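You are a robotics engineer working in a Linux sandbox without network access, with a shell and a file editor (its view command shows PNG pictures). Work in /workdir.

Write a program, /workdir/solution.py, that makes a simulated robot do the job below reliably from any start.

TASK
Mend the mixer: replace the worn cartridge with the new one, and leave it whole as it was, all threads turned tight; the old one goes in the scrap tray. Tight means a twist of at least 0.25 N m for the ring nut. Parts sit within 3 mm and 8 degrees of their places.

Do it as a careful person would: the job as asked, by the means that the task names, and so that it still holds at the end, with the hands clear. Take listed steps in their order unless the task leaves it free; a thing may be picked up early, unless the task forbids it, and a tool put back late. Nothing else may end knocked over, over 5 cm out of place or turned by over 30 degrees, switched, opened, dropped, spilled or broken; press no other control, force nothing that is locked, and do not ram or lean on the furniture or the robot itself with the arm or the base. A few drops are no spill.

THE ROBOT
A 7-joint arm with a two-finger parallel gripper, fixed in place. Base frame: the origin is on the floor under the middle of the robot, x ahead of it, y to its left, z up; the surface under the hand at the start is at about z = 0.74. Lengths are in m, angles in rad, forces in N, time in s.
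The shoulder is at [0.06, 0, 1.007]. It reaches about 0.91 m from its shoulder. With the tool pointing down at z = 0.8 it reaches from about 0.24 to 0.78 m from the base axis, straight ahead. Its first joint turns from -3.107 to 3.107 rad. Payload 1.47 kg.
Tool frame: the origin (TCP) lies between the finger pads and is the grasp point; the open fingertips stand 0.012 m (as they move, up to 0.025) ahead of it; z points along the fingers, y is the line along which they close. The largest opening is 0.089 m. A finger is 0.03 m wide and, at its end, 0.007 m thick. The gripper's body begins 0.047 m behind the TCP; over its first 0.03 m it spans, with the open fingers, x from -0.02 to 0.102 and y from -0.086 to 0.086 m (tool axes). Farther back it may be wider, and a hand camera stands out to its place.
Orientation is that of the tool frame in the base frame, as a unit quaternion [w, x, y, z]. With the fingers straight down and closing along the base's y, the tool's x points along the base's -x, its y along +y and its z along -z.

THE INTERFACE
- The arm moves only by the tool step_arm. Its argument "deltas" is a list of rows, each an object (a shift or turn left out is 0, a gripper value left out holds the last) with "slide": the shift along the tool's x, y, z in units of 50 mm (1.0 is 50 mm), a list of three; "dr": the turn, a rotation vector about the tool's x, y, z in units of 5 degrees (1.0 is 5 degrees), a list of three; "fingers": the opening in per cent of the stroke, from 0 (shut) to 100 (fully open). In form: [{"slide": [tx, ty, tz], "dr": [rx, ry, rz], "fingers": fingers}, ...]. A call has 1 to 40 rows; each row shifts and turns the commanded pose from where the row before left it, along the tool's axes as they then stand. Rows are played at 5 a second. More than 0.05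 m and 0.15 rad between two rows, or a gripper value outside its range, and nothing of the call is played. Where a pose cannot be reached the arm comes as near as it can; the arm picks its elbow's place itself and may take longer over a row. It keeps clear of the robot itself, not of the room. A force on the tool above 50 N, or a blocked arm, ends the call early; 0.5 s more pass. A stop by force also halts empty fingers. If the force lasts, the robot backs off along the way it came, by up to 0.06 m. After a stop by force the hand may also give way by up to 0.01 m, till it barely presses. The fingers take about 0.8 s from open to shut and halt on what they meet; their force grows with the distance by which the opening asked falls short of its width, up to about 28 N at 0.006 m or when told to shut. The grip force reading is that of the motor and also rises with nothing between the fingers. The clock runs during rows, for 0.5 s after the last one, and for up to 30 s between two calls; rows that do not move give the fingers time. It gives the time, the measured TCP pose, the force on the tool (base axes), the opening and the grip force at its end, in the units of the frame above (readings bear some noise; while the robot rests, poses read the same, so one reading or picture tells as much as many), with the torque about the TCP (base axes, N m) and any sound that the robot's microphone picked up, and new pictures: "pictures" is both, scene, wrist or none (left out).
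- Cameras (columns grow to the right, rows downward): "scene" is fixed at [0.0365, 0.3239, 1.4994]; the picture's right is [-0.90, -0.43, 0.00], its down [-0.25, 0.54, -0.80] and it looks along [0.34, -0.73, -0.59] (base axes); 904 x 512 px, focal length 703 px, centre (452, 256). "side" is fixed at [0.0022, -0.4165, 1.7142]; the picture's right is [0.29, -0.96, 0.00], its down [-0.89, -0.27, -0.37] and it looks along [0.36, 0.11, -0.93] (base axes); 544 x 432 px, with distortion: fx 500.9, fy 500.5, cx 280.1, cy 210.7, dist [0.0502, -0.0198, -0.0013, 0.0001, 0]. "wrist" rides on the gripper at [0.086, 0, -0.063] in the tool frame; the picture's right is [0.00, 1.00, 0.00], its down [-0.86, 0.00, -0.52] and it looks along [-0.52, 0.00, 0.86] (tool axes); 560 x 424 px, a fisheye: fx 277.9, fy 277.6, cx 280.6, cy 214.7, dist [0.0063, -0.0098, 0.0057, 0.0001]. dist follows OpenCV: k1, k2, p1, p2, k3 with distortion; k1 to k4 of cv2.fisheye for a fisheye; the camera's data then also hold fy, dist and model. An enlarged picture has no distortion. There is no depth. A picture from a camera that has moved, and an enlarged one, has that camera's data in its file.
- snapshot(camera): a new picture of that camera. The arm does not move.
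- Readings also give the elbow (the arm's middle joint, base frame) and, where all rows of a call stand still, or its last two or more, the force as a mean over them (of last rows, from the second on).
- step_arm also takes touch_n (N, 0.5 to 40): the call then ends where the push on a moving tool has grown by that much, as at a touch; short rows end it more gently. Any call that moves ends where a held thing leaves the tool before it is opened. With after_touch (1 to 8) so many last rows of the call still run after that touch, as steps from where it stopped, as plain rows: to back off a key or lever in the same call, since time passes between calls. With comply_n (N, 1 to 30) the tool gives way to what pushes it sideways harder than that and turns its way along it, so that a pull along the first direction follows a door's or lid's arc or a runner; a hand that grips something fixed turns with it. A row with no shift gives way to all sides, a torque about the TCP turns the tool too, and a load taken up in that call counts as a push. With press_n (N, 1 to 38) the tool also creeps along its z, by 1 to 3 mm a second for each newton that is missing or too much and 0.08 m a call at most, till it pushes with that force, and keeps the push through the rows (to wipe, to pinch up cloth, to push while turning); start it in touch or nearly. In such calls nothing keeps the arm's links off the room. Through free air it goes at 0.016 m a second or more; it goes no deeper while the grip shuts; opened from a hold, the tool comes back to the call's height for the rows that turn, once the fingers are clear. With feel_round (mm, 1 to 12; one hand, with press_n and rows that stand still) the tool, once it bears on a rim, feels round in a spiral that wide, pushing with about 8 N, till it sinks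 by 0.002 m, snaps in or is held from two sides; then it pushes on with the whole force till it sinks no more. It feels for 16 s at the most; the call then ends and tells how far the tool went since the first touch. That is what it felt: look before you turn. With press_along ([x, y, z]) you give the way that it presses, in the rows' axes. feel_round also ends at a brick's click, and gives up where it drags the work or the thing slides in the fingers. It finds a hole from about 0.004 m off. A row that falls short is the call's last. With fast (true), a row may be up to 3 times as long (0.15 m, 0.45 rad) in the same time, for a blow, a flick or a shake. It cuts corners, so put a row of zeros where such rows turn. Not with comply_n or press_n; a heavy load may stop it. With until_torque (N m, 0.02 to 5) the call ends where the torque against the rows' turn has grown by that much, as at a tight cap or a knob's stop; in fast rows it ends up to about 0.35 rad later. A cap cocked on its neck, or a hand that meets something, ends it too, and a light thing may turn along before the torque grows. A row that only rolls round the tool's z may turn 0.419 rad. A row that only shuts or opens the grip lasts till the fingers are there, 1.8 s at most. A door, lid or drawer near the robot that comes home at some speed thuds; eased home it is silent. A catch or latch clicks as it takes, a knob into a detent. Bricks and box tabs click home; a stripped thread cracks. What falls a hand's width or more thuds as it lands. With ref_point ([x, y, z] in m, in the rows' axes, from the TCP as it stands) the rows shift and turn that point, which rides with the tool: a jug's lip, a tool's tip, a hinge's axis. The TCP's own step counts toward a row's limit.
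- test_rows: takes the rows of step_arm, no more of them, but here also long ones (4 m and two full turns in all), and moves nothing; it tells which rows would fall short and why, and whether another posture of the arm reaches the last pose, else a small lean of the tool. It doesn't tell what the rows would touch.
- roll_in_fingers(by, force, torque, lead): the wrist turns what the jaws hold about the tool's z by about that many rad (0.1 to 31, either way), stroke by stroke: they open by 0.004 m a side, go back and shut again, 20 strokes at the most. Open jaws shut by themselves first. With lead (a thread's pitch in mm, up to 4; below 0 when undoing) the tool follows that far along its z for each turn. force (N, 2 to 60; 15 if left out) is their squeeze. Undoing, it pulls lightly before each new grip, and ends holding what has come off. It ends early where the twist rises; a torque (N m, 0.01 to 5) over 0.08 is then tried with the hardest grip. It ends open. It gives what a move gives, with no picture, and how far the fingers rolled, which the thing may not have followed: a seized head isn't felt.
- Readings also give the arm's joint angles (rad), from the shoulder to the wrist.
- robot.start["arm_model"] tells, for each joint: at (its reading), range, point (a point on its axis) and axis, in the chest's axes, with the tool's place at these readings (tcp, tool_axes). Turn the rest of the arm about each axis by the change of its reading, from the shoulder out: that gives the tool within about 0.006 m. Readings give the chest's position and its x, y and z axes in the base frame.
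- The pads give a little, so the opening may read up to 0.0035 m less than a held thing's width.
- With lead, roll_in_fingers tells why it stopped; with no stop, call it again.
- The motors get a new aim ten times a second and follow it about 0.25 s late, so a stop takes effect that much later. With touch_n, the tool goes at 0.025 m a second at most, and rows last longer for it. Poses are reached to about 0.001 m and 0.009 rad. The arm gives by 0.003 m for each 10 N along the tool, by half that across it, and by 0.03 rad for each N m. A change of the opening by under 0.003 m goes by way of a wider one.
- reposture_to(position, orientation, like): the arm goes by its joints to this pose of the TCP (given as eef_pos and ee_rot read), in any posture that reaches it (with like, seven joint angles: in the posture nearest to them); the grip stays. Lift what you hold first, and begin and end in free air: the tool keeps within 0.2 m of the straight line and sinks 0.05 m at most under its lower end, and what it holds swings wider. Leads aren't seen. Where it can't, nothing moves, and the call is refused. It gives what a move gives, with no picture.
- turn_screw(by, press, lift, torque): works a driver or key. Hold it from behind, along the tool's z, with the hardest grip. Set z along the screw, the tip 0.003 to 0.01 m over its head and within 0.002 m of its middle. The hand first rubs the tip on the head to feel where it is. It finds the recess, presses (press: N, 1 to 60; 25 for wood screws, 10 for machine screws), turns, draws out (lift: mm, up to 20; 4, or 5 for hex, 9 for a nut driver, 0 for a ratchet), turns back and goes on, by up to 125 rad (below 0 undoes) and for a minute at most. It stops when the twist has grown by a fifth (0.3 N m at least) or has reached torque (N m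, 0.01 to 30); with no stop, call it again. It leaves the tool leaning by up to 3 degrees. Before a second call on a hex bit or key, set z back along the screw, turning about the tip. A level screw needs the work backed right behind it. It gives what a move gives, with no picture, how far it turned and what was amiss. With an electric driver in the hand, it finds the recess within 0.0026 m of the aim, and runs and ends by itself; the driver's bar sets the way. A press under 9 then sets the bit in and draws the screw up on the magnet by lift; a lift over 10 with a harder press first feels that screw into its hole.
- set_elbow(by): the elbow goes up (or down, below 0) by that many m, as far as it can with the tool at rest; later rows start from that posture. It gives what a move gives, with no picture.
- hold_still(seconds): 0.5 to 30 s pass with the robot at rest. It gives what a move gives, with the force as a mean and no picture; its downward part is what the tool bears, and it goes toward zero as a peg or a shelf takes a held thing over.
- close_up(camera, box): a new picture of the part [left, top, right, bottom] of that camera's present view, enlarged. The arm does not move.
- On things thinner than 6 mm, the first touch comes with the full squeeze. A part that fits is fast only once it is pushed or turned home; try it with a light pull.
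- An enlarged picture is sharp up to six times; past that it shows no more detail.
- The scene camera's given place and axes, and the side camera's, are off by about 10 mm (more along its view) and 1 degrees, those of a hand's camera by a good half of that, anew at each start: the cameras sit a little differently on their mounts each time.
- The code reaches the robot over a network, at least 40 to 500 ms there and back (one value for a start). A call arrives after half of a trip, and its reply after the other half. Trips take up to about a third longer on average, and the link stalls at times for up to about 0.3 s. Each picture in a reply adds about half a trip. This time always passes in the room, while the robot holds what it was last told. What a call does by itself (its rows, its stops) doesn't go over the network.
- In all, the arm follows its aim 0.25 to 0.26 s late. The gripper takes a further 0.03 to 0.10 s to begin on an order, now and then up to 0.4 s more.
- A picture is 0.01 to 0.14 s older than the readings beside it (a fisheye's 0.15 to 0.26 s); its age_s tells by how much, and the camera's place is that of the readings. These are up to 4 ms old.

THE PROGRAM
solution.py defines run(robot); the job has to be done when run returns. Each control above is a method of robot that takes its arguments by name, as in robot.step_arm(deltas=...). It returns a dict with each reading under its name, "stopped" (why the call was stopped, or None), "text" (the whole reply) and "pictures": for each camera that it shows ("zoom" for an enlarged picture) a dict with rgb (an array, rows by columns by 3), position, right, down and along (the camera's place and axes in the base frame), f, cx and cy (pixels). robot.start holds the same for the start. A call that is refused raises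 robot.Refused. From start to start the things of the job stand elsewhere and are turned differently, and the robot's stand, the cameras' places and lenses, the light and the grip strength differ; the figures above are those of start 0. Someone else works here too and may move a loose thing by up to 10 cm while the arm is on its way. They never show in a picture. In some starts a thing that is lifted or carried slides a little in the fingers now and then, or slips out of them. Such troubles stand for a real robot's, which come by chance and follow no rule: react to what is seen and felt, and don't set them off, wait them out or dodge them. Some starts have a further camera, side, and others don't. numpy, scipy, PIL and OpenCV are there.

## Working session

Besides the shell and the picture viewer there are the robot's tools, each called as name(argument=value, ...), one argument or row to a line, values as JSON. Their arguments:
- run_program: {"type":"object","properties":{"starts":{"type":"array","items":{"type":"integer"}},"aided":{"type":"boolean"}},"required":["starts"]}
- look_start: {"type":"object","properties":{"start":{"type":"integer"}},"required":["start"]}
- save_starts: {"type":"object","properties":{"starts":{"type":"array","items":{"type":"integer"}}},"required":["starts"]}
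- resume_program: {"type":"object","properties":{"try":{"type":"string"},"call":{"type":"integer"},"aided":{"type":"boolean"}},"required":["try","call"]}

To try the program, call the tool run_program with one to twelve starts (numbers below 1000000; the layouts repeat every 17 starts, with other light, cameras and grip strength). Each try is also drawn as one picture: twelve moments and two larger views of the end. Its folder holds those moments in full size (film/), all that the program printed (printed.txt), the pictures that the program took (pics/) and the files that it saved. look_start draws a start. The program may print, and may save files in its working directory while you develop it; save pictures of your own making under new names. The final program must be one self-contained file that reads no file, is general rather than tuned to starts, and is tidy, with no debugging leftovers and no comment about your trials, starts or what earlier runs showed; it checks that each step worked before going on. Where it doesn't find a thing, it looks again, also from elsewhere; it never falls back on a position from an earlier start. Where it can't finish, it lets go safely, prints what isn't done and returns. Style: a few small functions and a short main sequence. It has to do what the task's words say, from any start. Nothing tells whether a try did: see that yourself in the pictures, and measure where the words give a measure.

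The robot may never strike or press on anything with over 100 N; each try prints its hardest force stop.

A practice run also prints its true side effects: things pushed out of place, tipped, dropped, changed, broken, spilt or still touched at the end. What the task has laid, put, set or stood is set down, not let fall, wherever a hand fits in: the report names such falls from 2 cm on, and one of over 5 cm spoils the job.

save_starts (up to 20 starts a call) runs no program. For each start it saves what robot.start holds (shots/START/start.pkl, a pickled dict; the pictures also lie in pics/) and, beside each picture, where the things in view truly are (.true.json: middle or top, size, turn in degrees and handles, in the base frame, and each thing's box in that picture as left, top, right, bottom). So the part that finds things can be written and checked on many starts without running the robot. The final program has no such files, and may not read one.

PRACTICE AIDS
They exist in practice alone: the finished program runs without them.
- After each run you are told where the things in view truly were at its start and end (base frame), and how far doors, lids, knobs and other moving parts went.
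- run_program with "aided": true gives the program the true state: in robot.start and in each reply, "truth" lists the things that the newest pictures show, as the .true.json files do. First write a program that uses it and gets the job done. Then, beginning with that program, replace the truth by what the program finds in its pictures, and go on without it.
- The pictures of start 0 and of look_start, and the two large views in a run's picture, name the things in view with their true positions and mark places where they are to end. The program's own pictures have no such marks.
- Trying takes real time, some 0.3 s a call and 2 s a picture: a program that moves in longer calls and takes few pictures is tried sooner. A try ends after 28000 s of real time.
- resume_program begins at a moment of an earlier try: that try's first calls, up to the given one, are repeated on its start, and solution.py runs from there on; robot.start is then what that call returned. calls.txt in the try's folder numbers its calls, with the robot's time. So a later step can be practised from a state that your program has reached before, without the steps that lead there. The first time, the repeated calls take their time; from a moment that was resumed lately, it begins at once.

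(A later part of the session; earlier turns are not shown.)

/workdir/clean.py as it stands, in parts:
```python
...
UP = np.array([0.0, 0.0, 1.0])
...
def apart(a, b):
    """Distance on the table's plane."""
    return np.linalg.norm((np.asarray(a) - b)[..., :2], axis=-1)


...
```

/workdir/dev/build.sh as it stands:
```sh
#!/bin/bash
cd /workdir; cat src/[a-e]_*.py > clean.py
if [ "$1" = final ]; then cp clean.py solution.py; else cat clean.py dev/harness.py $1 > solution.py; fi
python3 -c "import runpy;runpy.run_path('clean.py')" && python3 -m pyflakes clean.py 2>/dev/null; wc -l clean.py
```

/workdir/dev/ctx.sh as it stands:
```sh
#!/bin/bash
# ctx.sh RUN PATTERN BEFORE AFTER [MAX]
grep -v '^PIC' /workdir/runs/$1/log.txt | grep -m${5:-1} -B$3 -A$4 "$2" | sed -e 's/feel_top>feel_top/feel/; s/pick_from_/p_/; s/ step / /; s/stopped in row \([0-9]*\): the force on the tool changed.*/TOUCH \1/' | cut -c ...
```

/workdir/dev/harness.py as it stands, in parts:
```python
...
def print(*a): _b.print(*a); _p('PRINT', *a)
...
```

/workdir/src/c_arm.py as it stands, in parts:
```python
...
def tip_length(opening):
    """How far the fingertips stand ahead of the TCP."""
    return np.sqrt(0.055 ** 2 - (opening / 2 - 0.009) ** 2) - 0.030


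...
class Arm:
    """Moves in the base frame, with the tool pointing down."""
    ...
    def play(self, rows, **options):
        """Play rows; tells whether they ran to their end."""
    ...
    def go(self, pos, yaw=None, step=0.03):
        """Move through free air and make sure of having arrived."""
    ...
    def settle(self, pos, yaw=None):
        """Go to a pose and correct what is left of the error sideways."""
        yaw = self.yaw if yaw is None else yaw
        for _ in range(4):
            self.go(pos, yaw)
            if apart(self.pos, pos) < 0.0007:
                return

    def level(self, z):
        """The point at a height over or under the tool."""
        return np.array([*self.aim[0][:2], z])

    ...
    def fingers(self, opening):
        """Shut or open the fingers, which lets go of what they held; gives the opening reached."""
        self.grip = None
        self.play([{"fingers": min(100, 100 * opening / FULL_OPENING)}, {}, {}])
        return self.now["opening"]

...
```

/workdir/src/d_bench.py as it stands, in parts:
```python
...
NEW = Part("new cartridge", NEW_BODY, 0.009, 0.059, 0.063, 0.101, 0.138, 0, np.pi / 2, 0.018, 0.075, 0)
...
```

```bash
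cd /workdir && dev/ctx.sh 019_start202 'not seated' 19 0; echo ....; dev/ctx.sh 019_start201 'not seated' 19 0; echo ...;  dev/ctx.sh 019_start204 'not between' 9 0; echo ...; dev/ctx.sh 019_start206 'met something' 10 12
```

```text
  #195 p_mat>grasp touch_n t344 [0.5298, 0.4091, 0.8233] y114.7 F [0.1, 0.5, 0.0] T -0.04 o 0.0269 j -0.07 -1.314  
  #196 p_mat>grasp t346 [0.5302, 0.4101, 0.8237] y114.7 F [0.3, 0.1, 0.1] T 0.02 o 0.0087 j -0.07 -1.312  
  #197 p_mat>lift t347 [0.5304, 0.4096, 0.8355] y114.7 F [0.5, -0.3, -0.6] T 0.03 o 0.0087 j -0.066 -1.316  
  #198 p_mat>lift t349 [0.5311, 0.408, 0.8738] y114.7 F [0.0, -0.8, -0.7] T -0.01 o 0.0087 j -0.063 -1.314  
  #199 p_mat>lift t350 [0.5284, 0.407, 0.9572] y114.7 F [0.3, -0.4, -1.0] T -0.04 o 0.0087 j -0.051 -1.304  
  #200 insert>travel t352 [0.3674, 0.4849, 0.9623] y114.7 F [0.0, 0.2, -0.7] T 0.01 o 0.0087 j 0.0 -0.995  
  #201 insert>travel t355 [0.3637, 0.4844, 0.9603] y179.3 F [0.4, -0.9, -0.1] T 0.02 o 0.0087 j 0.175 -2.073  
  #202 insert>travel t356 [0.3635, 0.4846, 0.9599] y179.3 F [-0.1, 1.1, -0.7] T -0.05 o 0.0087 j 0.175 -2.075  
  #203 insert t357 [0.3642, 0.4836, 0.9403] y179.3 F [-0.3, -0.2, -1.0] T -0.02 o 0.0087 j 0.176 -2.073  
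  #204 insert t357 [0.3641, 0.4848, 0.9414] y179.3 F [0.1, 0.0, -0.4] T 0.0 o 0.0087 j 0.176 -2.073  
  #205 insert touch_n t364 [0.3641, 0.4852, 0.8864] y179.4 F [1.1, -0.7, -0.1] T -0.03 o 0.0087 j 0.134 -2.077  TOUCH 30
  #206 insert press_n t366 [0.364, 0.4854, 0.8864] y179.4 F [0.1, -1.9, 4.3] T 0.05 o 0.0087 j 0.134 -2.073  
  #207 insert>let_go t368 [0.3639, 0.4853, 0.8865] y179.4 F [0.4, -0.2, -0.3] T 0.0 o 0.0273 j 0.136 -2.075  
  #208 insert>let_go t369 [0.3632, 0.486, 0.9278] y179.4 F [0.1, 0.7, -0.2] T 0.0 o 0.0273 j 0.15 -2.084  
  #209 feel t371 [0.3635, 0.4861, 0.9282] y179.4 F [-0.6, -0.4, 0.3] T 0.02 o 0.0002 j 0.15 -2.084  
  #210 feel t372 [0.3652, 0.4845, 0.9419] y179.4 F [0.0, 0.8, -0.7] T -0.01 o 0.0002 j 0.15 -2.084  
  #211 feel touch_n t377 [0.3642, 0.4843, 0.9021] y179.4 F [-1.0, 0.5, 1.9] T 0.01 o 0.0002 j 0.155 -2.075  
  #212 feel t378 [0.3661, 0.4847, 0.9402] y179.4 F [-1.0, 0.8, 0.6] T 0.05 o 0.0002 j 0.164 -2.08  
FEEL new cartridge 10 None False
PRINT Setback: the new cartridge is not seated
....
  #316 p_mat>lift t536 [0.451, -0.3118, 0.9602] y67.4 F [-0.3, 0.4, 0.3] T 0.01 o 0.0549 j -0.044 -1.854  
  #317 insert>travel t537 [0.4367, -0.4156, 0.9598] y67.6 F [0.3, 0.5, -0.9] T 0.02 o 0.0549 j -0.112 -2.046  
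  #318 insert>travel t542 [0.4346, -0.4165, 0.9596] y-90.3 F [-0.4, 0.6, -0.3] T -0.01 o 0.0549 j -0.452 0.635  
  #319 insert>travel t543 [0.4348, -0.4161, 0.9596] y-90.1 F [-0.3, -1.1, 0.2] T 0.01 o 0.0549 j -0.45 0.634  
  #320 insert t544 [0.4352, -0.4135, 0.8865] y-90.6 F [0.2, 0.1, 0.5] T 0.0 o 0.0549 j -0.433 0.616  
  #321 insert t545 [0.4357, -0.4143, 0.8873] y-90.6 F [0.0, -0.6, -0.5] T -0.03 o 0.0549 j -0.431 0.616  
  #322 insert t546 [0.4353, -0.4155, 0.8871] y-90.1 F [-0.3, 0.2, -0.3] T -0.01 o 0.0549 j -0.428 0.599  
  #323 insert touch_n t549 [0.435, -0.4165, 0.8692] y-90.1 F [0.5, -0.3, 0.2] T -0.03 o 0.0549 j -0.422 0.586  TOUCH 12
  #324 insert press_n t550 [0.435, -0.4166, 0.8681] y-90.1 F [-2.0, 1.5, 5.8] T 0.03 o 0.0549 j -0.421 0.583  
  #325 insert press_n feel_round t555 [0.435, -0.4157, 0.8628] y-90.4 F [1.0, 0.3, -0.1] T 0.0 o 0.0549 j -0.422 0.592  stopped in row 4: it sank and bears again, or is held f
  #326 insert>let_go t556 [0.435, -0.4157, 0.8628] y-90.4 F [-0.6, 0.1, 0.4] T 0.01 o 0.0726 j -0.422 0.592  
  #327 insert>let_go t558 [0.4351, -0.4157, 0.9086] y-90.5 F [-0.6, 0.0, 0.6] T -0.02 o 0.0726 j -0.44 0.62  
  #328 feel t559 [0.4352, -0.4156, 0.9084] y-90.5 F [1.2, 0.0, -0.9] T 0.03 o 0.03 j -0.44 0.62  
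  #329 feel t560 [0.4352, -0.4149, 0.9209] y-90.5 F [0.1, 0.4, -0.5] T -0.03 o 0.03 j -0.443 0.625  
  #330 feel touch_n t564 [0.4352, -0.4155, 0.8937] y-90.5 F [0.2, 0.7, 0.7] T 0.04 o 0.03 j -0.435 0.613  TOUCH 18
  #331 feel press_n t566 [0.4352, -0.4157, 0.8932] y-90.5 F [-1.3, 3.0, 10.2] T -0.03 o 0.0304 j -0.435 0.611  
  #332 feel t567 [0.4338, -0.414, 0.9143] y-90.5 F [0.3, 0.1, 0.3] T 0.0 o 0.0299 j -0.443 0.623  
  #333 feel t568 [0.4358, -0.4148, 0.9215] y-90.5 F [0.2, -0.3, -0.4] T 0.01 o 0.0299 j -0.443 0.627  
FEEL dome 10 12.0 False
PRINT Setback: the dome is not seated
...
  #210 p_mat t397 [0.4495, -0.1159, 0.8218] y-90.1 F [-0.7, 0.4, -0.9] T 0.02 o 0.0654 j -0.054 1.279  
  #211 p_mat t397 [0.4492, -0.1158, 0.8219] y-90.1 F [0.5, 0.1, -0.1] T -0.01 o 0.0654 j -0.054 1.279  
FIND 212 ring nut reach 0.015 0.96 [ 0.4512 -0.1157  0.74  ] err 1.3
  #213 p_mat>grasp t399 [0.4503, -0.1148, 0.7863] y-90.2 F [-0.5, 0.1, -1.1] T -0.02 o 0.0654 j -0.052 1.274  
  #214 p_mat>grasp t400 [0.4523, -0.1166, 0.7882] y-89.7 F [-1.0, -0.3, 0.5] T 0.03 o 0.0654 j -0.052 1.262  
  #215 p_mat>grasp t401 [0.4522, -0.1165, 0.788] y-90.2 F [0.2, 0.2, 0.1] T 0.03 o 0.0654 j -0.054 1.271  
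  #216 p_mat>grasp t401 [0.4523, -0.1165, 0.788] y-90.2 F [-0.8, -0.1, -0.3] T 0.03 o 0.0654 j -0.054 1.271  
  #217 p_mat>grasp touch_n t403 [0.4516, -0.1159, 0.7657] y-90.2 F [-0.4, 0.6, -0.8] T 0.0 o 0.0654 j -0.051 1.265  
  #218 p_mat>grasp t405 [0.451, -0.1163, 0.7653] y-89.7 F [0.8, -0.2, 0.0] T 0.0 o 0.0 j -0.056 1.271  
PRINT Setback: the ring nut is not between the fingers as it should be
...
  #304 p_mat>visit t535 [0.4647, -0.1605, 0.9597] y-22.7 F [0.7, 0.3, -0.2] T 0.02 o 0.0728 j -0.236 0.042  
FIND 305 dome cover reach 0.110 0.88 [ 0.4658 -0.1632  0.7398] err 0.3
  #306 p_mat t537 [0.4671, -0.1622, 0.8199] y-22.7 F [-0.3, -0.4, 0.3] T 0.0 o 0.0728 j -0.236 -0.023  
  #307 p_mat t537 [0.4663, -0.1617, 0.8193] y-22.7 F [0.0, -0.6, 0.2] T 0.02 o 0.0728 j -0.236 -0.023  
FIND 308 dome cover reach 0.015 0.75 [ 0.4653 -0.1628  0.7398] err 0.7
  #309 p_mat>grasp t539 [0.4649, -0.1637, 0.7867] y-22.1 F [-0.5, 0.7, 0.7] T 0.02 o 0.0728 j -0.223 -0.063  
  #310 p_mat>grasp t540 [0.4653, -0.1637, 0.787] y-22.7 F [0.3, -0.3, 0.0] T -0.02 o 0.0728 j -0.225 -0.054  
  #311 p_mat>grasp t541 [0.4649, -0.1626, 0.7866] y-22.6 F [-0.2, 0.3, -0.1] T 0.01 o 0.0728 j -0.225 -0.052  
  #312 p_mat>grasp touch_n t542 [0.4656, -0.1625, 0.7715] y-22.7 F [0.1, 1.1, 0.8] T -0.02 o 0.0728 j -0.216 -0.061  TOUCH 6
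  #313 p_mat>grasp touch_n t544 [0.466, -0.1625, 0.7706] y-22.4 F [-1.5, 3.3, 2.5] T -0.15 o 0.0728 j -0.218 -0.059  TOUCH 2
PRINT Setback: the fingers met something on their way to the dome
  #314 recover t545 [0.4654, -0.1599, 0.7699] y-22.3 F [1.2, 5.5, -1.0] T 0.0 o 0.0879 j -0.213 -0.063  
  #315 recover t549 [0.4645, -0.1647, 0.9594] y-22.4 F [-0.3, -0.3, -1.1] T 0.02 o 0.0887 j -0.237 0.021  
  #316 p_mat t551 [0.4644, -0.1647, 0.9593] y-22.4 F [0.3, 1.1, -0.3] T -0.02 o 0.0727 j -0.237 0.021  
POSE dome 1 [-0.102  0.03 ] yaw -180 room -0.019
  #317 p_mat>visit>travel t552 [0.4369, -0.2644, 0.9592] y-22.5 F [0.0, 0.1, 0.5] T -0.03 o 0.0727 j -0.363 -0.22  
  #318 p_mat>visit>travel t556 [0.4352, -0.2651, 0.9594] y90.2 F [0.2, -0.3, 0.1] T 0.0 o 0.0727 j -0.38 -2.18  
  #319 p_mat>visit>travel t557 [0.4654, -0.1635, 0.9594] y90.0 F [0.9, -0.1, 0.0] T -0.01 o 0.0727 j -0.25 -1.929  
  #320 p_mat>visit t558 [0.4655, -0.1633, 0.9592] y90.0 F [0.0, -0.4, 0.4] T 0.02 o 0.0727 j -0.25 -1.929  
FIND 321 dome cover reach 0.110 0.91 [ 0.4667 -0.1635  0.7398] err 0.9
  #322 p_mat t560 [0.4665, -0.1625, 0.8191] y90.0 F [0.6, -0.2, 0.3] T -0.02 o 0.0727 j -0.248 -1.99  
  #323 p_mat t561 [0.4662, -0.1621, 0.8192] y90.0 F [-0.1, -0.1, 0.5] T 0.02 o 0.0727 j -0.248 -1.99  
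FIND 324 dome cover reach 0.015 0.76 [ 0.4662 -0.1637  0.7398] err 0.7
```

```bash
cd /workdir && python3 - <<'E'
import json,glob,re
for r in sorted(glob.glob('runs/019_*'))+['runs/018_start121']:
    L=open(r+'/log.txt').read().split('\n')
    P=[json.loads(l[4:]) for l in L if l.startswith('PIC')]
    i=[k for k,l in enumerate(L) if 'FEEL new cartridge 10' in l][-1]
    seq=[]
    for l in L[i:]:
        if l.startswith('PIC'):
            c=json.loads(l[4:])['truth']['new cartridge']; s=(c['centre'][:2])
            if c['centre'][2]>0.8 and (not seq or seq[-1][1]!=s): seq.append((c['n'],s))
    j=[k for k,l in enumerate(L[:i]) if 'let_go' in l][-2]
    nutn=[l.split()[0] for l in L[i:] if 'screw_on' in l][0]
    cal=[l for l in L if l.startswith('CAL')][-1]
    print(r[9:],re.findall(r'\[[^\]]*\]',cal)[1],'release',re.findall(r'\[[^\]]*\] y\S*',L[j])[0],seq,'screw at',nutn)
E
dev/ctx.sh 019_start204 'not between' 0 14 | grep -E 'FIND|POSE'; grep -A12 'not between' runs/019_start204/log.txt | grep PIC | python3 -c "
import sys,json
for l in sys.stdin: print(json.loads(l[4:])['truth']['ring nut'])"
```

```text
start200 [0.2656 0.5852 0.7399] release [0.2664, 0.5856, 0.887] y-179.7 [(204, [0.266, 0.585])] screw at #224
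start201 [ 0.435  -0.415   0.7398] release [0.4345, -0.415, 0.8855] y179.7 [(215, [0.435, -0.415])] screw at #232
start202 [0.3645 0.4846 0.7398] release [0.3633, 0.4846, 0.8868] y-0.8 [(287, [0.365, 0.485])] screw at #309
start203 [ 0.435  -0.4648  0.74  ] release [0.4349, -0.464, 0.8873] y-90.3 [(212, [0.435, -0.465])] screw at #236
start204 [ 0.4352 -0.2648  0.74  ] release [0.4355, -0.2666, 0.8887] y-91.0 [(209, [0.436, -0.265])] screw at #246
start205 [0.4646 0.4849 0.7396] release [0.4655, 0.4858, 0.8902] y-179.7 [(236, [0.466, 0.485]), (333, [0.465, 0.485])] screw at #258
start206 [ 0.4355 -0.2654  0.7398] release [0.4355, -0.2643, 0.891] y90.0 [(214, [0.436, -0.265]), (305, [0.435, -0.265])] screw at #232
start207 [0.3649 0.5848 0.7397] release [0.3647, 0.5841, 0.8848] y-90.0 [(208, [0.365, 0.585])] screw at #226
start208 [0.3646 0.4846 0.7399] release [0.3642, 0.4843, 0.887] y0.2 [(208, [0.365, 0.484]), (298, [0.365, 0.485])] screw at #227
start209 [0.3156 0.5354 0.7396] release [0.3154, 0.5364, 0.8863] y89.4 [(219, [0.315, 0.535]), (308, [0.316, 0.535])] screw at #238
start210 [ 0.4346 -0.4151  0.7398] release [0.4344, -0.4155, 0.8869] y-89.7 [(228, [0.435, -0.415])] screw at #249
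start214 [0.4147 0.4849 0.74  ] release [0.4148, 0.4849, 0.8873] y0.5 [(274, [0.416, 0.485])] screw at #291
start121 [ 0.4353 -0.2654  0.7398] release [0.4354, -0.2656, 0.8855] y-90.2 [(209, [0.435, -0.265])] screw at #225
POSE ring nut 1 [-0.148  0.013] yaw 1 room 0.010
FIND 224 ring nut reach 0.110 0.83 [ 0.3782 -0.0554  0.74  ] err 1.3
POSE ring nut 1 [-0.209 -0.06 ] yaw 1 room -0.023
FIND 227 ring nut reach 0.110 0.96 [ 0.3773 -0.0559  0.74  ] err 0.3
FIND 230 ring nut reach 0.015 0.97 [ 0.3776 -0.0556  0.74  ] err 0.7
{'name': 'ring nut', 'centre': [0.377, -0.056, 0.748], 'size': [0.048, 0.048, 0.017], 'yaw': -89.0, 'tilt': 0, 'foot_top_z': [0.74, 0.757], 'n': 224}
{'name': 'ring nut', 'centre': [0.377, -0.056, 0.748], 'size': [0.048, 0.048, 0.017], 'yaw': -89.0, 'tilt': 0, 'foot_top_z': [0.74, 0.757], 'n': 227}
```

```bash
cd /workdir && dev/ctx.sh 019_start204 'screw_on' 6 28 | cut -c1-150; for s in 205 209 210; do dev/ctx.sh 019_start$s slipped 3 0; done; head -3 runs/019_start204/calls.txt; sed -n 250,253p runs/019_start204/calls.txt | cut -c1-150
```

```text
  #240 insert t436 [0.4369, -0.2643, 0.8893] y-90.9 F [0.6, 0.1, -1.3] T 0.0 o 0.0483 j -0.246 0.963  
  #241 insert t436 [0.4354, -0.2643, 0.8887] y-90.9 F [-0.2, 0.3, -0.5] T 0.03 o 0.0483 j -0.248 0.96  
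  #242 insert touch_n t440 [0.4359, -0.2634, 0.8649] y-90.9 F [0.0, 0.7, -0.4] T -0.04 o 0.0483 j -0.246 0.951  TOUCH 14
  #243 insert press_n t442 [0.4351, -0.2637, 0.8601] y-91.0 F [-2.3, -0.4, 5.7] T 0.0 o 0.0483 j -0.246 0.949  
  #244 insert>let_go t444 [0.4351, -0.2638, 0.8601] y-91.0 F [-0.5, -0.1, -0.1] T -0.04 o 0.0655 j -0.246 0.949  
  #245 insert>let_go t445 [0.4365, -0.2639, 0.9012] y-90.9 F [-0.4, 0.3, 0.4] T 0.0 o 0.0655 j -0.25 0.958  
  #246 screw_on t446 [0.4365, -0.2641, 0.9012] y-90.9 F [0.6, 0.3, -0.4] T -0.01 o 0.0655 j -0.25 0.958  
  #247 screw_on t449 [0.4357, -0.2627, 0.9019] y91.0 F [-1.3, -0.7, 0.0] T 0.04 o 0.0655 j -0.188 -2.21  
  #248 screw_on t450 [0.4349, -0.2642, 0.858] y90.9 F [0.4, -1.2, -0.5] T -0.02 o 0.0655 j -0.188 -2.227  
  #249 screw_on t452 [0.4351, -0.2641, 0.8583] y90.9 F [-1.1, 0.4, 0.2] T 0.04 o 0.0486 j -0.188 -2.227  
  #250 screw_on press_n until_torque t457 [0.4343, -0.2651, 0.8569] y-161.4 F [-0.7, -0.2, 3.7] T 0.05 o 0.0486 j -0.49 2.138  
  #251 screw_on t458 [0.4343, -0.2652, 0.8569] y-161.4 F [0.5, -0.2, -0.5] T -0.01 o 0.0658 j -0.49 2.138  
  #252 screw_on t462 [0.4349, -0.2634, 0.8541] y91.0 F [0.6, 0.0, -0.5] T 0.01 o 0.0658 j -0.178 -2.22  
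  #253 screw_on t462 [0.4343, -0.2655, 0.8575] y91.0 F [-0.3, 0.3, 0.9] T -0.02 o 0.0658 j -0.18 -2.232  
  #254 screw_on t463 [0.4345, -0.2646, 0.8565] y91.0 F [0.6, 0.9, 0.0] T 0.0 o 0.0658 j -0.18 -2.232  
  #255 screw_on t465 [0.435, -0.2645, 0.8567] y91.1 F [0.8, 2.4, 0.6] T -0.01 o 0.0482 j -0.178 -2.229  
  #256 screw_on press_n until_torque t470 [0.4348, -0.2651, 0.8555] y-161.4 F [-1.5, 3.1, 4.5] T 0.07 o 0.0482 j -0.49 2.133  
  #257 screw_on t472 [0.4348, -0.2652, 0.8555] y-161.4 F [-0.8, -0.8, -0.8] T 0.02 o 0.0666 j -0.49 2.131  
  #258 screw_on t475 [0.4351, -0.2646, 0.8539] y91.1 F [-0.3, -0.8, -0.4] T 0.0 o 0.0666 j -0.169 -2.227  
  #259 screw_on t476 [0.4351, -0.2645, 0.855] y91.1 F [-0.7, -0.2, -0.8] T 0.02 o 0.0666 j -0.171 -2.227  
  #260 screw_on t478 [0.4353, -0.2646, 0.8551] y91.1 F [0.2, 0.4, -0.1] T 0.0 o 0.0472 j -0.171 -2.227  
  #261 screw_on press_n until_torque t483 [0.435, -0.265, 0.854] y-161.2 F [-1.0, 2.1, 2.4] T 0.03 o 0.0472 j -0.49 2.128  
  #262 screw_on t485 [0.4351, -0.2649, 0.8529] y-161.1 F [0.2, 0.1, 0.1] T 0.0 o 0.0661 j -0.489 2.126  
  #263 screw_on t487 [0.4348, -0.2644, 0.8521] y91.1 F [-0.3, -0.2, -0.2] T 0.01 o 0.0661 j -0.164 -2.227  
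  #264 screw_on t488 [0.4351, -0.2639, 0.8547] y90.9 F [0.8, -0.1, 0.0] T -0.02 o 0.0661 j -0.164 -2.222  
  #265 screw_on t489 [0.4355, -0.2648, 0.8544] y90.9 F [0.0, -0.4, 0.3] T -0.03 o 0.0661 j -0.166 -2.218  
  #266 screw_on t491 [0.4352, -0.2648, 0.8544] y90.9 F [-0.3, 0.3, 0.3] T -0.04 o 0.0477 j -0.166 -2.218  
  #267 screw_on press_n until_torque t496 [0.435, -0.2649, 0.8534] y-161.0 F [-2.4, 1.3, 4.0] T -0.01 o 0.0477 j -0.492 2.124  
  #268 screw_on t498 [0.435, -0.2649, 0.8535] y-161.0 F [0.3, -0.4, 0.3] T -0.01 o 0.0665 j -0.492 2.124  
  #269 screw_on t501 [0.436, -0.2646, 0.8514] y91.0 F [-0.3, 0.4, 0.3] T -0.01 o 0.0665 j -0.154 -2.218  
  #270 screw_on t502 [0.4349, -0.2654, 0.8535] y90.6 F [-0.5, 0.6, -0.5] T -0.03 o 0.0665 j -0.157 -2.215  
  #271 screw_on t503 [0.4352, -0.2653, 0.8535] y90.6 F [-0.2, 0.1, -0.4] T -0.05 o 0.0484 j -0.157 -2.215  
  #272 screw_on press_n until_torque t506 [0.4351, -0.2648, 0.8528] y-1.3 F [0.5, 0.8, 0.3] T -0.12 o 0.0478 j -0.269 -0.63  stopped in row 9: the tor
  #273 screw_on>tighten t508 [0.4351, -0.2648, 0.8528] y-0.7 F [0.1, 0.3, 0.2] T 0.05 o 0.0659 j -0.267 -0.641  
  #274 screw_on>tighten t508 [0.4354, -0.2638, 0.8529] y4.9 F [0.1, -0.8, 0.8] T -0.01 o 0.0659 j -0.26 -0.735  
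  #142 park>travel t250 [0.4186, 0.3514, 0.9602] y-179.9 F [1.0, 0.3, -0.4] T 0.0 o 0.0485 j 0.044 -2.367  
  #143 park t250 [0.4188, 0.3517, 0.96] y180.0 F [-1.2, -0.3, -1.1] T 0.0 o 0.0485 j 0.044 -2.367  
  #145 park>set_down t253 [0.4204, 0.3469, 0.7833] y180.0 F [-0.5, -0.4, -0.4] T -0.01 o 0.0212 j 0.01 -2.37  
PRINT Setback: the ring nut slipped out of the fingers
  #183 p_mat>grasp t324 [0.4247, 0.3551, 0.8233] y96.6 F [-0.4, 0.6, -0.5] T 0.01 o 0.0091 j 0.365 -0.787  
  #184 p_mat>lift t326 [0.425, 0.3549, 0.8358] y96.6 F [0.8, 0.1, -0.4] T 0.02 o 0.0086 j 0.375 -0.805  
  #185 p_mat>lift t327 [0.425, 0.3544, 0.8739] y96.6 F [-0.1, 0.0, 0.1] T -0.02 o 0.0 j 0.391 -0.833  
PRINT Setback: the new cartridge slipped out of the fingers
  #191 p_mat>grasp t364 [0.2601, -0.3557, 0.824] y38.1 F [0.5, -0.2, 0.2] T 0.01 o 0.0092 j -0.279 -1.738  
  #192 p_mat>lift t365 [0.2608, -0.3553, 0.8359] y38.1 F [-0.7, 1.2, -1.3] T -0.01 o 0.0092 j -0.279 -1.726  
  #193 p_mat>lift t367 [0.2606, -0.3555, 0.8739] y38.1 F [-0.1, 0.5, -0.6] T 0.0 o 0.0 j -0.281 -1.702  
PRINT Setback: the new cartridge slipped out of the fingers
1 4.9 s step_arm
2 5.8 s step_arm
3 5.9 s snapshot
250 456.6 s step_arm
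251 458.5 s step_arm
252 461.5 s step_arm
253 462.5 s step_arm
```

```bash
cd /workdir && grep -E 'FEEL ring nut 10' -B1 runs/019_start204/log.txt | cut -c1-100; cat > dev/x_centre.py <<'E'

def _run(robot):
    arm = Arm(robot); M = np.array([0.4350, -0.2650, 0.74]); Y = -np.pi / 2
    arm.go(arm.level(0.74 + 0.20))
    for rep in range(2):
        for yaw in (Y, Y + np.pi / 2):
            arm.fingers(0.027)
            arm.go(M + 0.19 * UP, yaw)
            p = M + (NEW.seat + NEW.hold + tip_length(NEW.width)) * UP
            for _ in range(5):
                arm.go(p, yaw, step=0.01)
                if apart(arm.pos, p) < 0.0003: break
            a = arm.pos; arm.fingers(0); arm.play([{}] * 4); b = arm.pos; f = arm.now['force']; o = arm.now['opening']
            arm.fingers(0.027)
            r = robot.snapshot(camera='wrist')
            print('yaw %.0f' % np.degrees(yaw), (a - M)[:2] * 1000, (b - M)[:2] * 1000, f, o, [t['centre'] for t in r['truth'] if t['name'] == 'new cartridge'])
            arm.go(M + 0.19 * UP, yaw)
E
dev/build.sh dev/x_centre.py
```

```text
  #311 step feel_top>feel_top t549 [0.4343, -0.2642, 0.9047] y-75.0 F [0.0, 0.4, 0.0] T 0.02 o 0.029
FEEL ring nut 10 0.1 False
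926 clean.py
```

resume_program(
  try="019_start204",
  call=251,
  aided=true,
)

```text
start 204: the program ran to its end; ended at 519 s after 46 calls; force stops 0; side effects: none; picture: runs/020_start204/film.png
truly, at the start (base frame, m): new cartridge middle [0.248, -0.276, 0.777], turned 17.0 degrees; dome cover middle [0.435, -0.265, 0.843], turned -90.0 degrees; mixer handle middle [0.435, -0.301, 0.878], turned -90.0 degrees; scrap top [0.407, -0.417, 0.744], turned 114.0 degrees
truly, at the end (base frame, m): new cartridge middle [0.435, -0.265, 0.84], turned -90.0 degrees; ring nut middle [0.435, -0.265, 0.841], turned 17.0 degrees; dome cover middle [0.252, -0.395, 0.754], turned 1.0 degrees; mixer handle middle [0.344, -0.139, 0.758], turned 91.0 degrees; worn cartridge middle [0.397, -0.431, 0.781], turned 72.0 degrees; scrap top [0.407, -0.417, 0.744], turned 114.0 degrees; tap leaflet middle [0.643, -0.272, 0.873], turned -88.0 degrees; scrap tray middle [0.407, -0.417, 0.754], turned 114.0 degrees; carrier handle middle [0.265, -0.027, 0.828], turned -90.0 degrees; yellow hood middle [0.435, -0.005, 0.763], turned -90.0 degrees; pink hood middle [0.355, -0.005, 0.763], turned -90.0 degrees; green hood middle [0.52, -0.005, 0.763], turned -90.0 degrees; vent insert middle [0.265, 0.043, 0.749], turned -90.0 degrees; green collar middle [0.36, 0.11, 0.749], turned -90.0 degrees
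yaw -90 [-0.2  0.6] [0.3 0.2] [-0.4, 0.5, 0.1] 0.0088 [[0.435, -0.265, 0.84]]
yaw 0 [-0.3  1.2] [-0.5  1. ] [0.0, 0.1, 0.4] 0.0088 [[0.435, -0.265, 0.84]]
yaw -90 [-0.1  0.2] [-0.1  0.2] [-0.2, 0.3, 0.1] 0.0088 [[0.435, -0.265, 0.84]]
yaw 0 [-0.3 -0.1] [-0.3 -0.1] [-0.2, 0.1, -0.4] 0.0089 [[0.435, -0.265, 0.84]]
```

resume_program(
  try="019_start204",
  call=312,
  aided=true,
)

```text
start 204: the program ran to its end; ended at 608 s after 44 calls; force stops 0; side effects: none; picture: runs/021_start204/film.png
truly, at the start (base frame, m): new cartridge middle [0.248, -0.276, 0.777], turned 17.0 degrees; dome cover middle [0.435, -0.265, 0.843], turned -90.0 degrees; mixer handle middle [0.435, -0.301, 0.878], turned -90.0 degrees; scrap top [0.407, -0.417, 0.744], turned 114.0 degrees
truly, at the end (base frame, m): new cartridge middle [0.436, -0.265, 0.84], turned -90.0 degrees; ring nut middle [0.435, -0.265, 0.837], turned -111.0 degrees; dome cover middle [0.252, -0.395, 0.754], turned 1.0 degrees; mixer handle middle [0.344, -0.139, 0.758], turned 91.0 degrees; worn cartridge middle [0.397, -0.431, 0.781], turned 72.0 degrees; scrap top [0.407, -0.417, 0.744], turned 114.0 degrees; tap leaflet middle [0.643, -0.272, 0.873], turned -88.0 degrees; scrap tray middle [0.407, -0.417, 0.754], turned 114.0 degrees; carrier handle middle [0.265, -0.027, 0.828], turned -90.0 degrees; yellow hood middle [0.435, -0.005, 0.763], turned -90.0 degrees; pink hood middle [0.355, -0.005, 0.763], turned -90.0 degrees; green hood middle [0.52, -0.005, 0.763], turned -90.0 degrees; vent insert middle [0.265, 0.043, 0.749], turned -90.0 degrees; green collar middle [0.36, 0.11, 0.749], turned -90.0 degrees; vent insert middle [0.265, 0.109, 0.749], turned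 -90.0 degrees
yaw -90 [-0.3 -0.5] [ 0.7 -0.6] [2.7, -0.9, -0.9] 0.0092 [[0.436, -0.265, 0.84]]
yaw 0 [-0.1  0. ] [1.  0.4] [1.6, 2.0, -0.9] 0.0093 [[0.436, -0.265, 0.84]]
yaw -90 [-0.2  0. ] [0.6 0.2] [0.0, 0.0, -1.0] 0.0093 [[0.436, -0.265, 0.84]]
yaw 0 [ 0.2 -0.9] [0.5 0.2] [-0.8, 3.4, 0.4] 0.0089 [[0.436, -0.265, 0.84]]
```

```bash
cd /workdir && python3 - <<'E'
import json,glob,re,numpy as np
np.set_printoptions(precision=2,suppress=True)
for r in sorted(glob.glob('runs/019_*'))+['runs/018_start121']:
    L=open(r+'/log.txt').read().split('\n')
    M=np.array(json.loads([l for l in L if l.startswith('PIC')][0][4:])['truth']['dome cover']['centre'][:2])
    cal=np.array(re.findall(r'\[([^\]]*)\]',[l for l in L if l.startswith('CAL')][-1])[1].split(),float)[:2]
    idx=[k for k,l in enumerate(L) if 'unscrew touch_n' in l and 'stopped' in l]
    N=[];b=[]
    for k in idx:
        for l in (L[k-2],L[k-1]):
            p=np.array(json.loads(re.search(r'\[[^\]]*\]',l).group()))[:2]; y=np.radians(float(re.search(r' y(\S+)',l).group(1)))
            n=np.array([-np.sin(y),np.cos(y)]); N.append(n); b.append(n@(p-M))
    x=np.linalg.lstsq(np.array(N),np.array(b),rcond=None)[0]
    print(r[9:],len(idx),'vision',(cal-M)*1000,'feel',x*1000,np.array(b)*1000)
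E
cat > dev/x_centre.py <<'E'

def _run(robot):
    arm = Arm(robot); M = np.array([0.4350, -0.2650, 0.74]); Y = -np.pi / 2
    p = M + (NEW.seat + NEW.hold + 0.002 + tip_length(NEW.width)) * UP
    arm.go(p)
    for rep in range(3):
        for yaw in (Y, Y + np.pi / 2):
            arm.fingers(0.027)
            arm.settle(p, yaw)
            arm.fingers(0); out = [(arm.pos - M)[:2] * 1000]
            for _ in range(12):
                arm.go(p, yaw); out.append((arm.pos - M)[:2] * 1000)
            arm.fingers(0.027); out.append((arm.pos - M)[:2] * 1000)
            print('yaw %.0f' % np.degrees(yaw), ' '.join('%.1f,%.1f' % tuple(o) for o in out))
E
dev/build.sh dev/x_centre.py
```

```text
start200 4 vision [0.6 0.2] feel [ 0.22 -0.09] [ 0.14  0.24  0.16  0.09 -0.04  0.19  0.26  0.08]
start201 4 vision [0. 0.] feel [0.14 0.1 ] [-0.17 -0.2  -0.07  0.12 -0.03 -0.08 -0.09 -0.33]
start202 4 vision [-0.5 -0.4] feel [ 0.13 -0.14] [ 0.2   0.24 -0.06  0.31 -0.02  0.11  0.15 -0.09]
start203 4 vision [0.  0.2] feel [0.13 0.16] [-0.08 -0.1  -0.23  0.08 -0.12 -0.13 -0.19 -0.17]
start204 4 vision [0.2 0.2] feel [0.16 0.25] [-0.17 -0.14 -0.03 -0.1  -0.19 -0.21 -0.35 -0.22]
start205 4 vision [-0.4 -0.1] feel [-0.   -0.01] [-0.02  0.09  0.12 -0.1   0.12  0.11 -0.24 -0.07]
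start206 4 vision [ 0.5 -0.4] feel [0.1  0.16] [-0.13 -0.11 -0.12 -0.1  -0.09 -0.1  -0.12 -0.1 ]
start207 4 vision [-0.1 -0.2] feel [ 0.34 -0.15] [0.18 0.2  0.31 0.34 0.36 0.24 0.09 0.02]
start208 4 vision [-0.4 -0.4] feel [ 0.16 -0.18] [-0.13  0.02  0.22  0.42  0.24  0.21  0.    0.1 ]
start209 4 vision [0.6 0.4] feel [0.11 0.04] [ 0.14 -0.24  0.02 -0.01  0.13  0.14  0.18  0.04]
start210 4 vision [-0.4 -0.1] feel [0.11 0.18] [-0.18 -0.06 -0.19 -0.13 -0.08  0.   -0.23 -0.1 ]
start214 4 vision [-0.3 -0.1] feel [ 0.1  -0.15] [ 0.06  0.3   0.12  0.1  -0.04  0.19  0.07 -0.  ]
start121 4 vision [ 0.3 -0.4] feel [0.08 0.21] [-0.28  0.19 -0.19 -0.31 -0.06 -0.11 -0.16 -0.11]
926 clean.py
```

resume_program(
  try="019_start204",
  call=251,
  aided=true,
)

```text
start 204: the program ran to its end; ended at 574 s after 103 calls; force stops 0; side effects: none; picture: runs/022_start204/film.png
truly, at the start (base frame, m): new cartridge middle [0.248, -0.276, 0.777], turned 17.0 degrees; dome cover middle [0.435, -0.265, 0.843], turned -90.0 degrees; mixer handle middle [0.435, -0.301, 0.878], turned -90.0 degrees; scrap top [0.407, -0.417, 0.744], turned 114.0 degrees
truly, at the end (base frame, m): new cartridge middle [0.435, -0.265, 0.84], turned -90.0 degrees; ring nut middle [0.435, -0.265, 0.841], turned 17.0 degrees; dome cover middle [0.252, -0.395, 0.754], turned 1.0 degrees; mixer handle middle [0.344, -0.139, 0.758], turned 91.0 degrees; worn cartridge middle [0.397, -0.431, 0.781], turned 72.0 degrees; scrap top [0.407, -0.417, 0.744], turned 114.0 degrees; scrap tray middle [0.407, -0.417, 0.754], turned 114.0 degrees; tap leaflet middle [0.643, -0.272, 0.873], turned -88.0 degrees; yellow hood middle [0.435, -0.005, 0.763], turned -90.0 degrees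; carrier handle middle [0.265, -0.027, 0.828], turned -90.0 degrees; pink hood middle [0.355, -0.005, 0.763], turned -90.0 degrees; green hood middle [0.52, -0.005, 0.763], turned -90.0 degrees; vent insert middle [0.265, 0.043, 0.749], turned -90.0 degrees; green collar middle [0.36, 0.11, 0.749], turned -90.0 degrees; vent insert middle [0.265, 0.109, 0.749], turned -90.0 degrees
yaw -90 -0.1,0.3 -0.2,-0.4 0.0,0.4 0.0,-0.5 0.1,-0.2 0.1,0.0 0.3,-0.1 0.1,-0.1 0.1,0.0 0.1,0.0 0.1,0.0 0.1,0.0 0.1,0.0 0.0,0.2
yaw 0 -0.3,0.5 0.1,-0.5 0.0,0.0 0.0,0.1 -0.1,-0.1 -0.3,-0.4 -0.2,-0.1 -0.4,-0.2 0.2,-0.1 0.1,0.0 0.1,0.0 0.1,0.0 0.1,0.0 -0.1,0.1
yaw -90 -0.3,0.3 0.4,0.2 0.4,0.2 0.2,0.2 0.4,0.2 0.0,0.1 -0.1,0.0 0.4,0.2 0.2,0.2 0.2,0.2 0.3,0.2 0.4,0.0 -0.1,0.2 -0.2,0.1
yaw 0 0.1,0.4 -0.4,-0.1 -0.4,0.0 -0.4,0.0 -0.3,0.1 0.1,0.0 0.2,0.4 0.5,-0.4 0.5,-0.3 -0.4,-0.1 0.5,-0.3 0.7,-0.2 0.2,-0.1 0.2,-0.1
yaw -90 -0.3,0.3 -0.3,0.3 0.6,0.5 0.7,0.4 -0.3,0.2 -0.3,0.3 0.6,0.0 0.5,0.0 -0.9,0.4 0.0,0.2 -0.1,0.2 -0.4,0.3 0.0,0.1 0.6,-0.7
yaw 0 0.7,0.0 0.7,-0.1 -0.2,0.2 0.3,0.1 0.5,-0.1 0.2,0.1 0.2,0.2 0.4,-0.1 0.0,0.2 0.0,0.0 0.1,-0.2 -0.3,0.1 -0.3,0.1 -0.3,0.1
```

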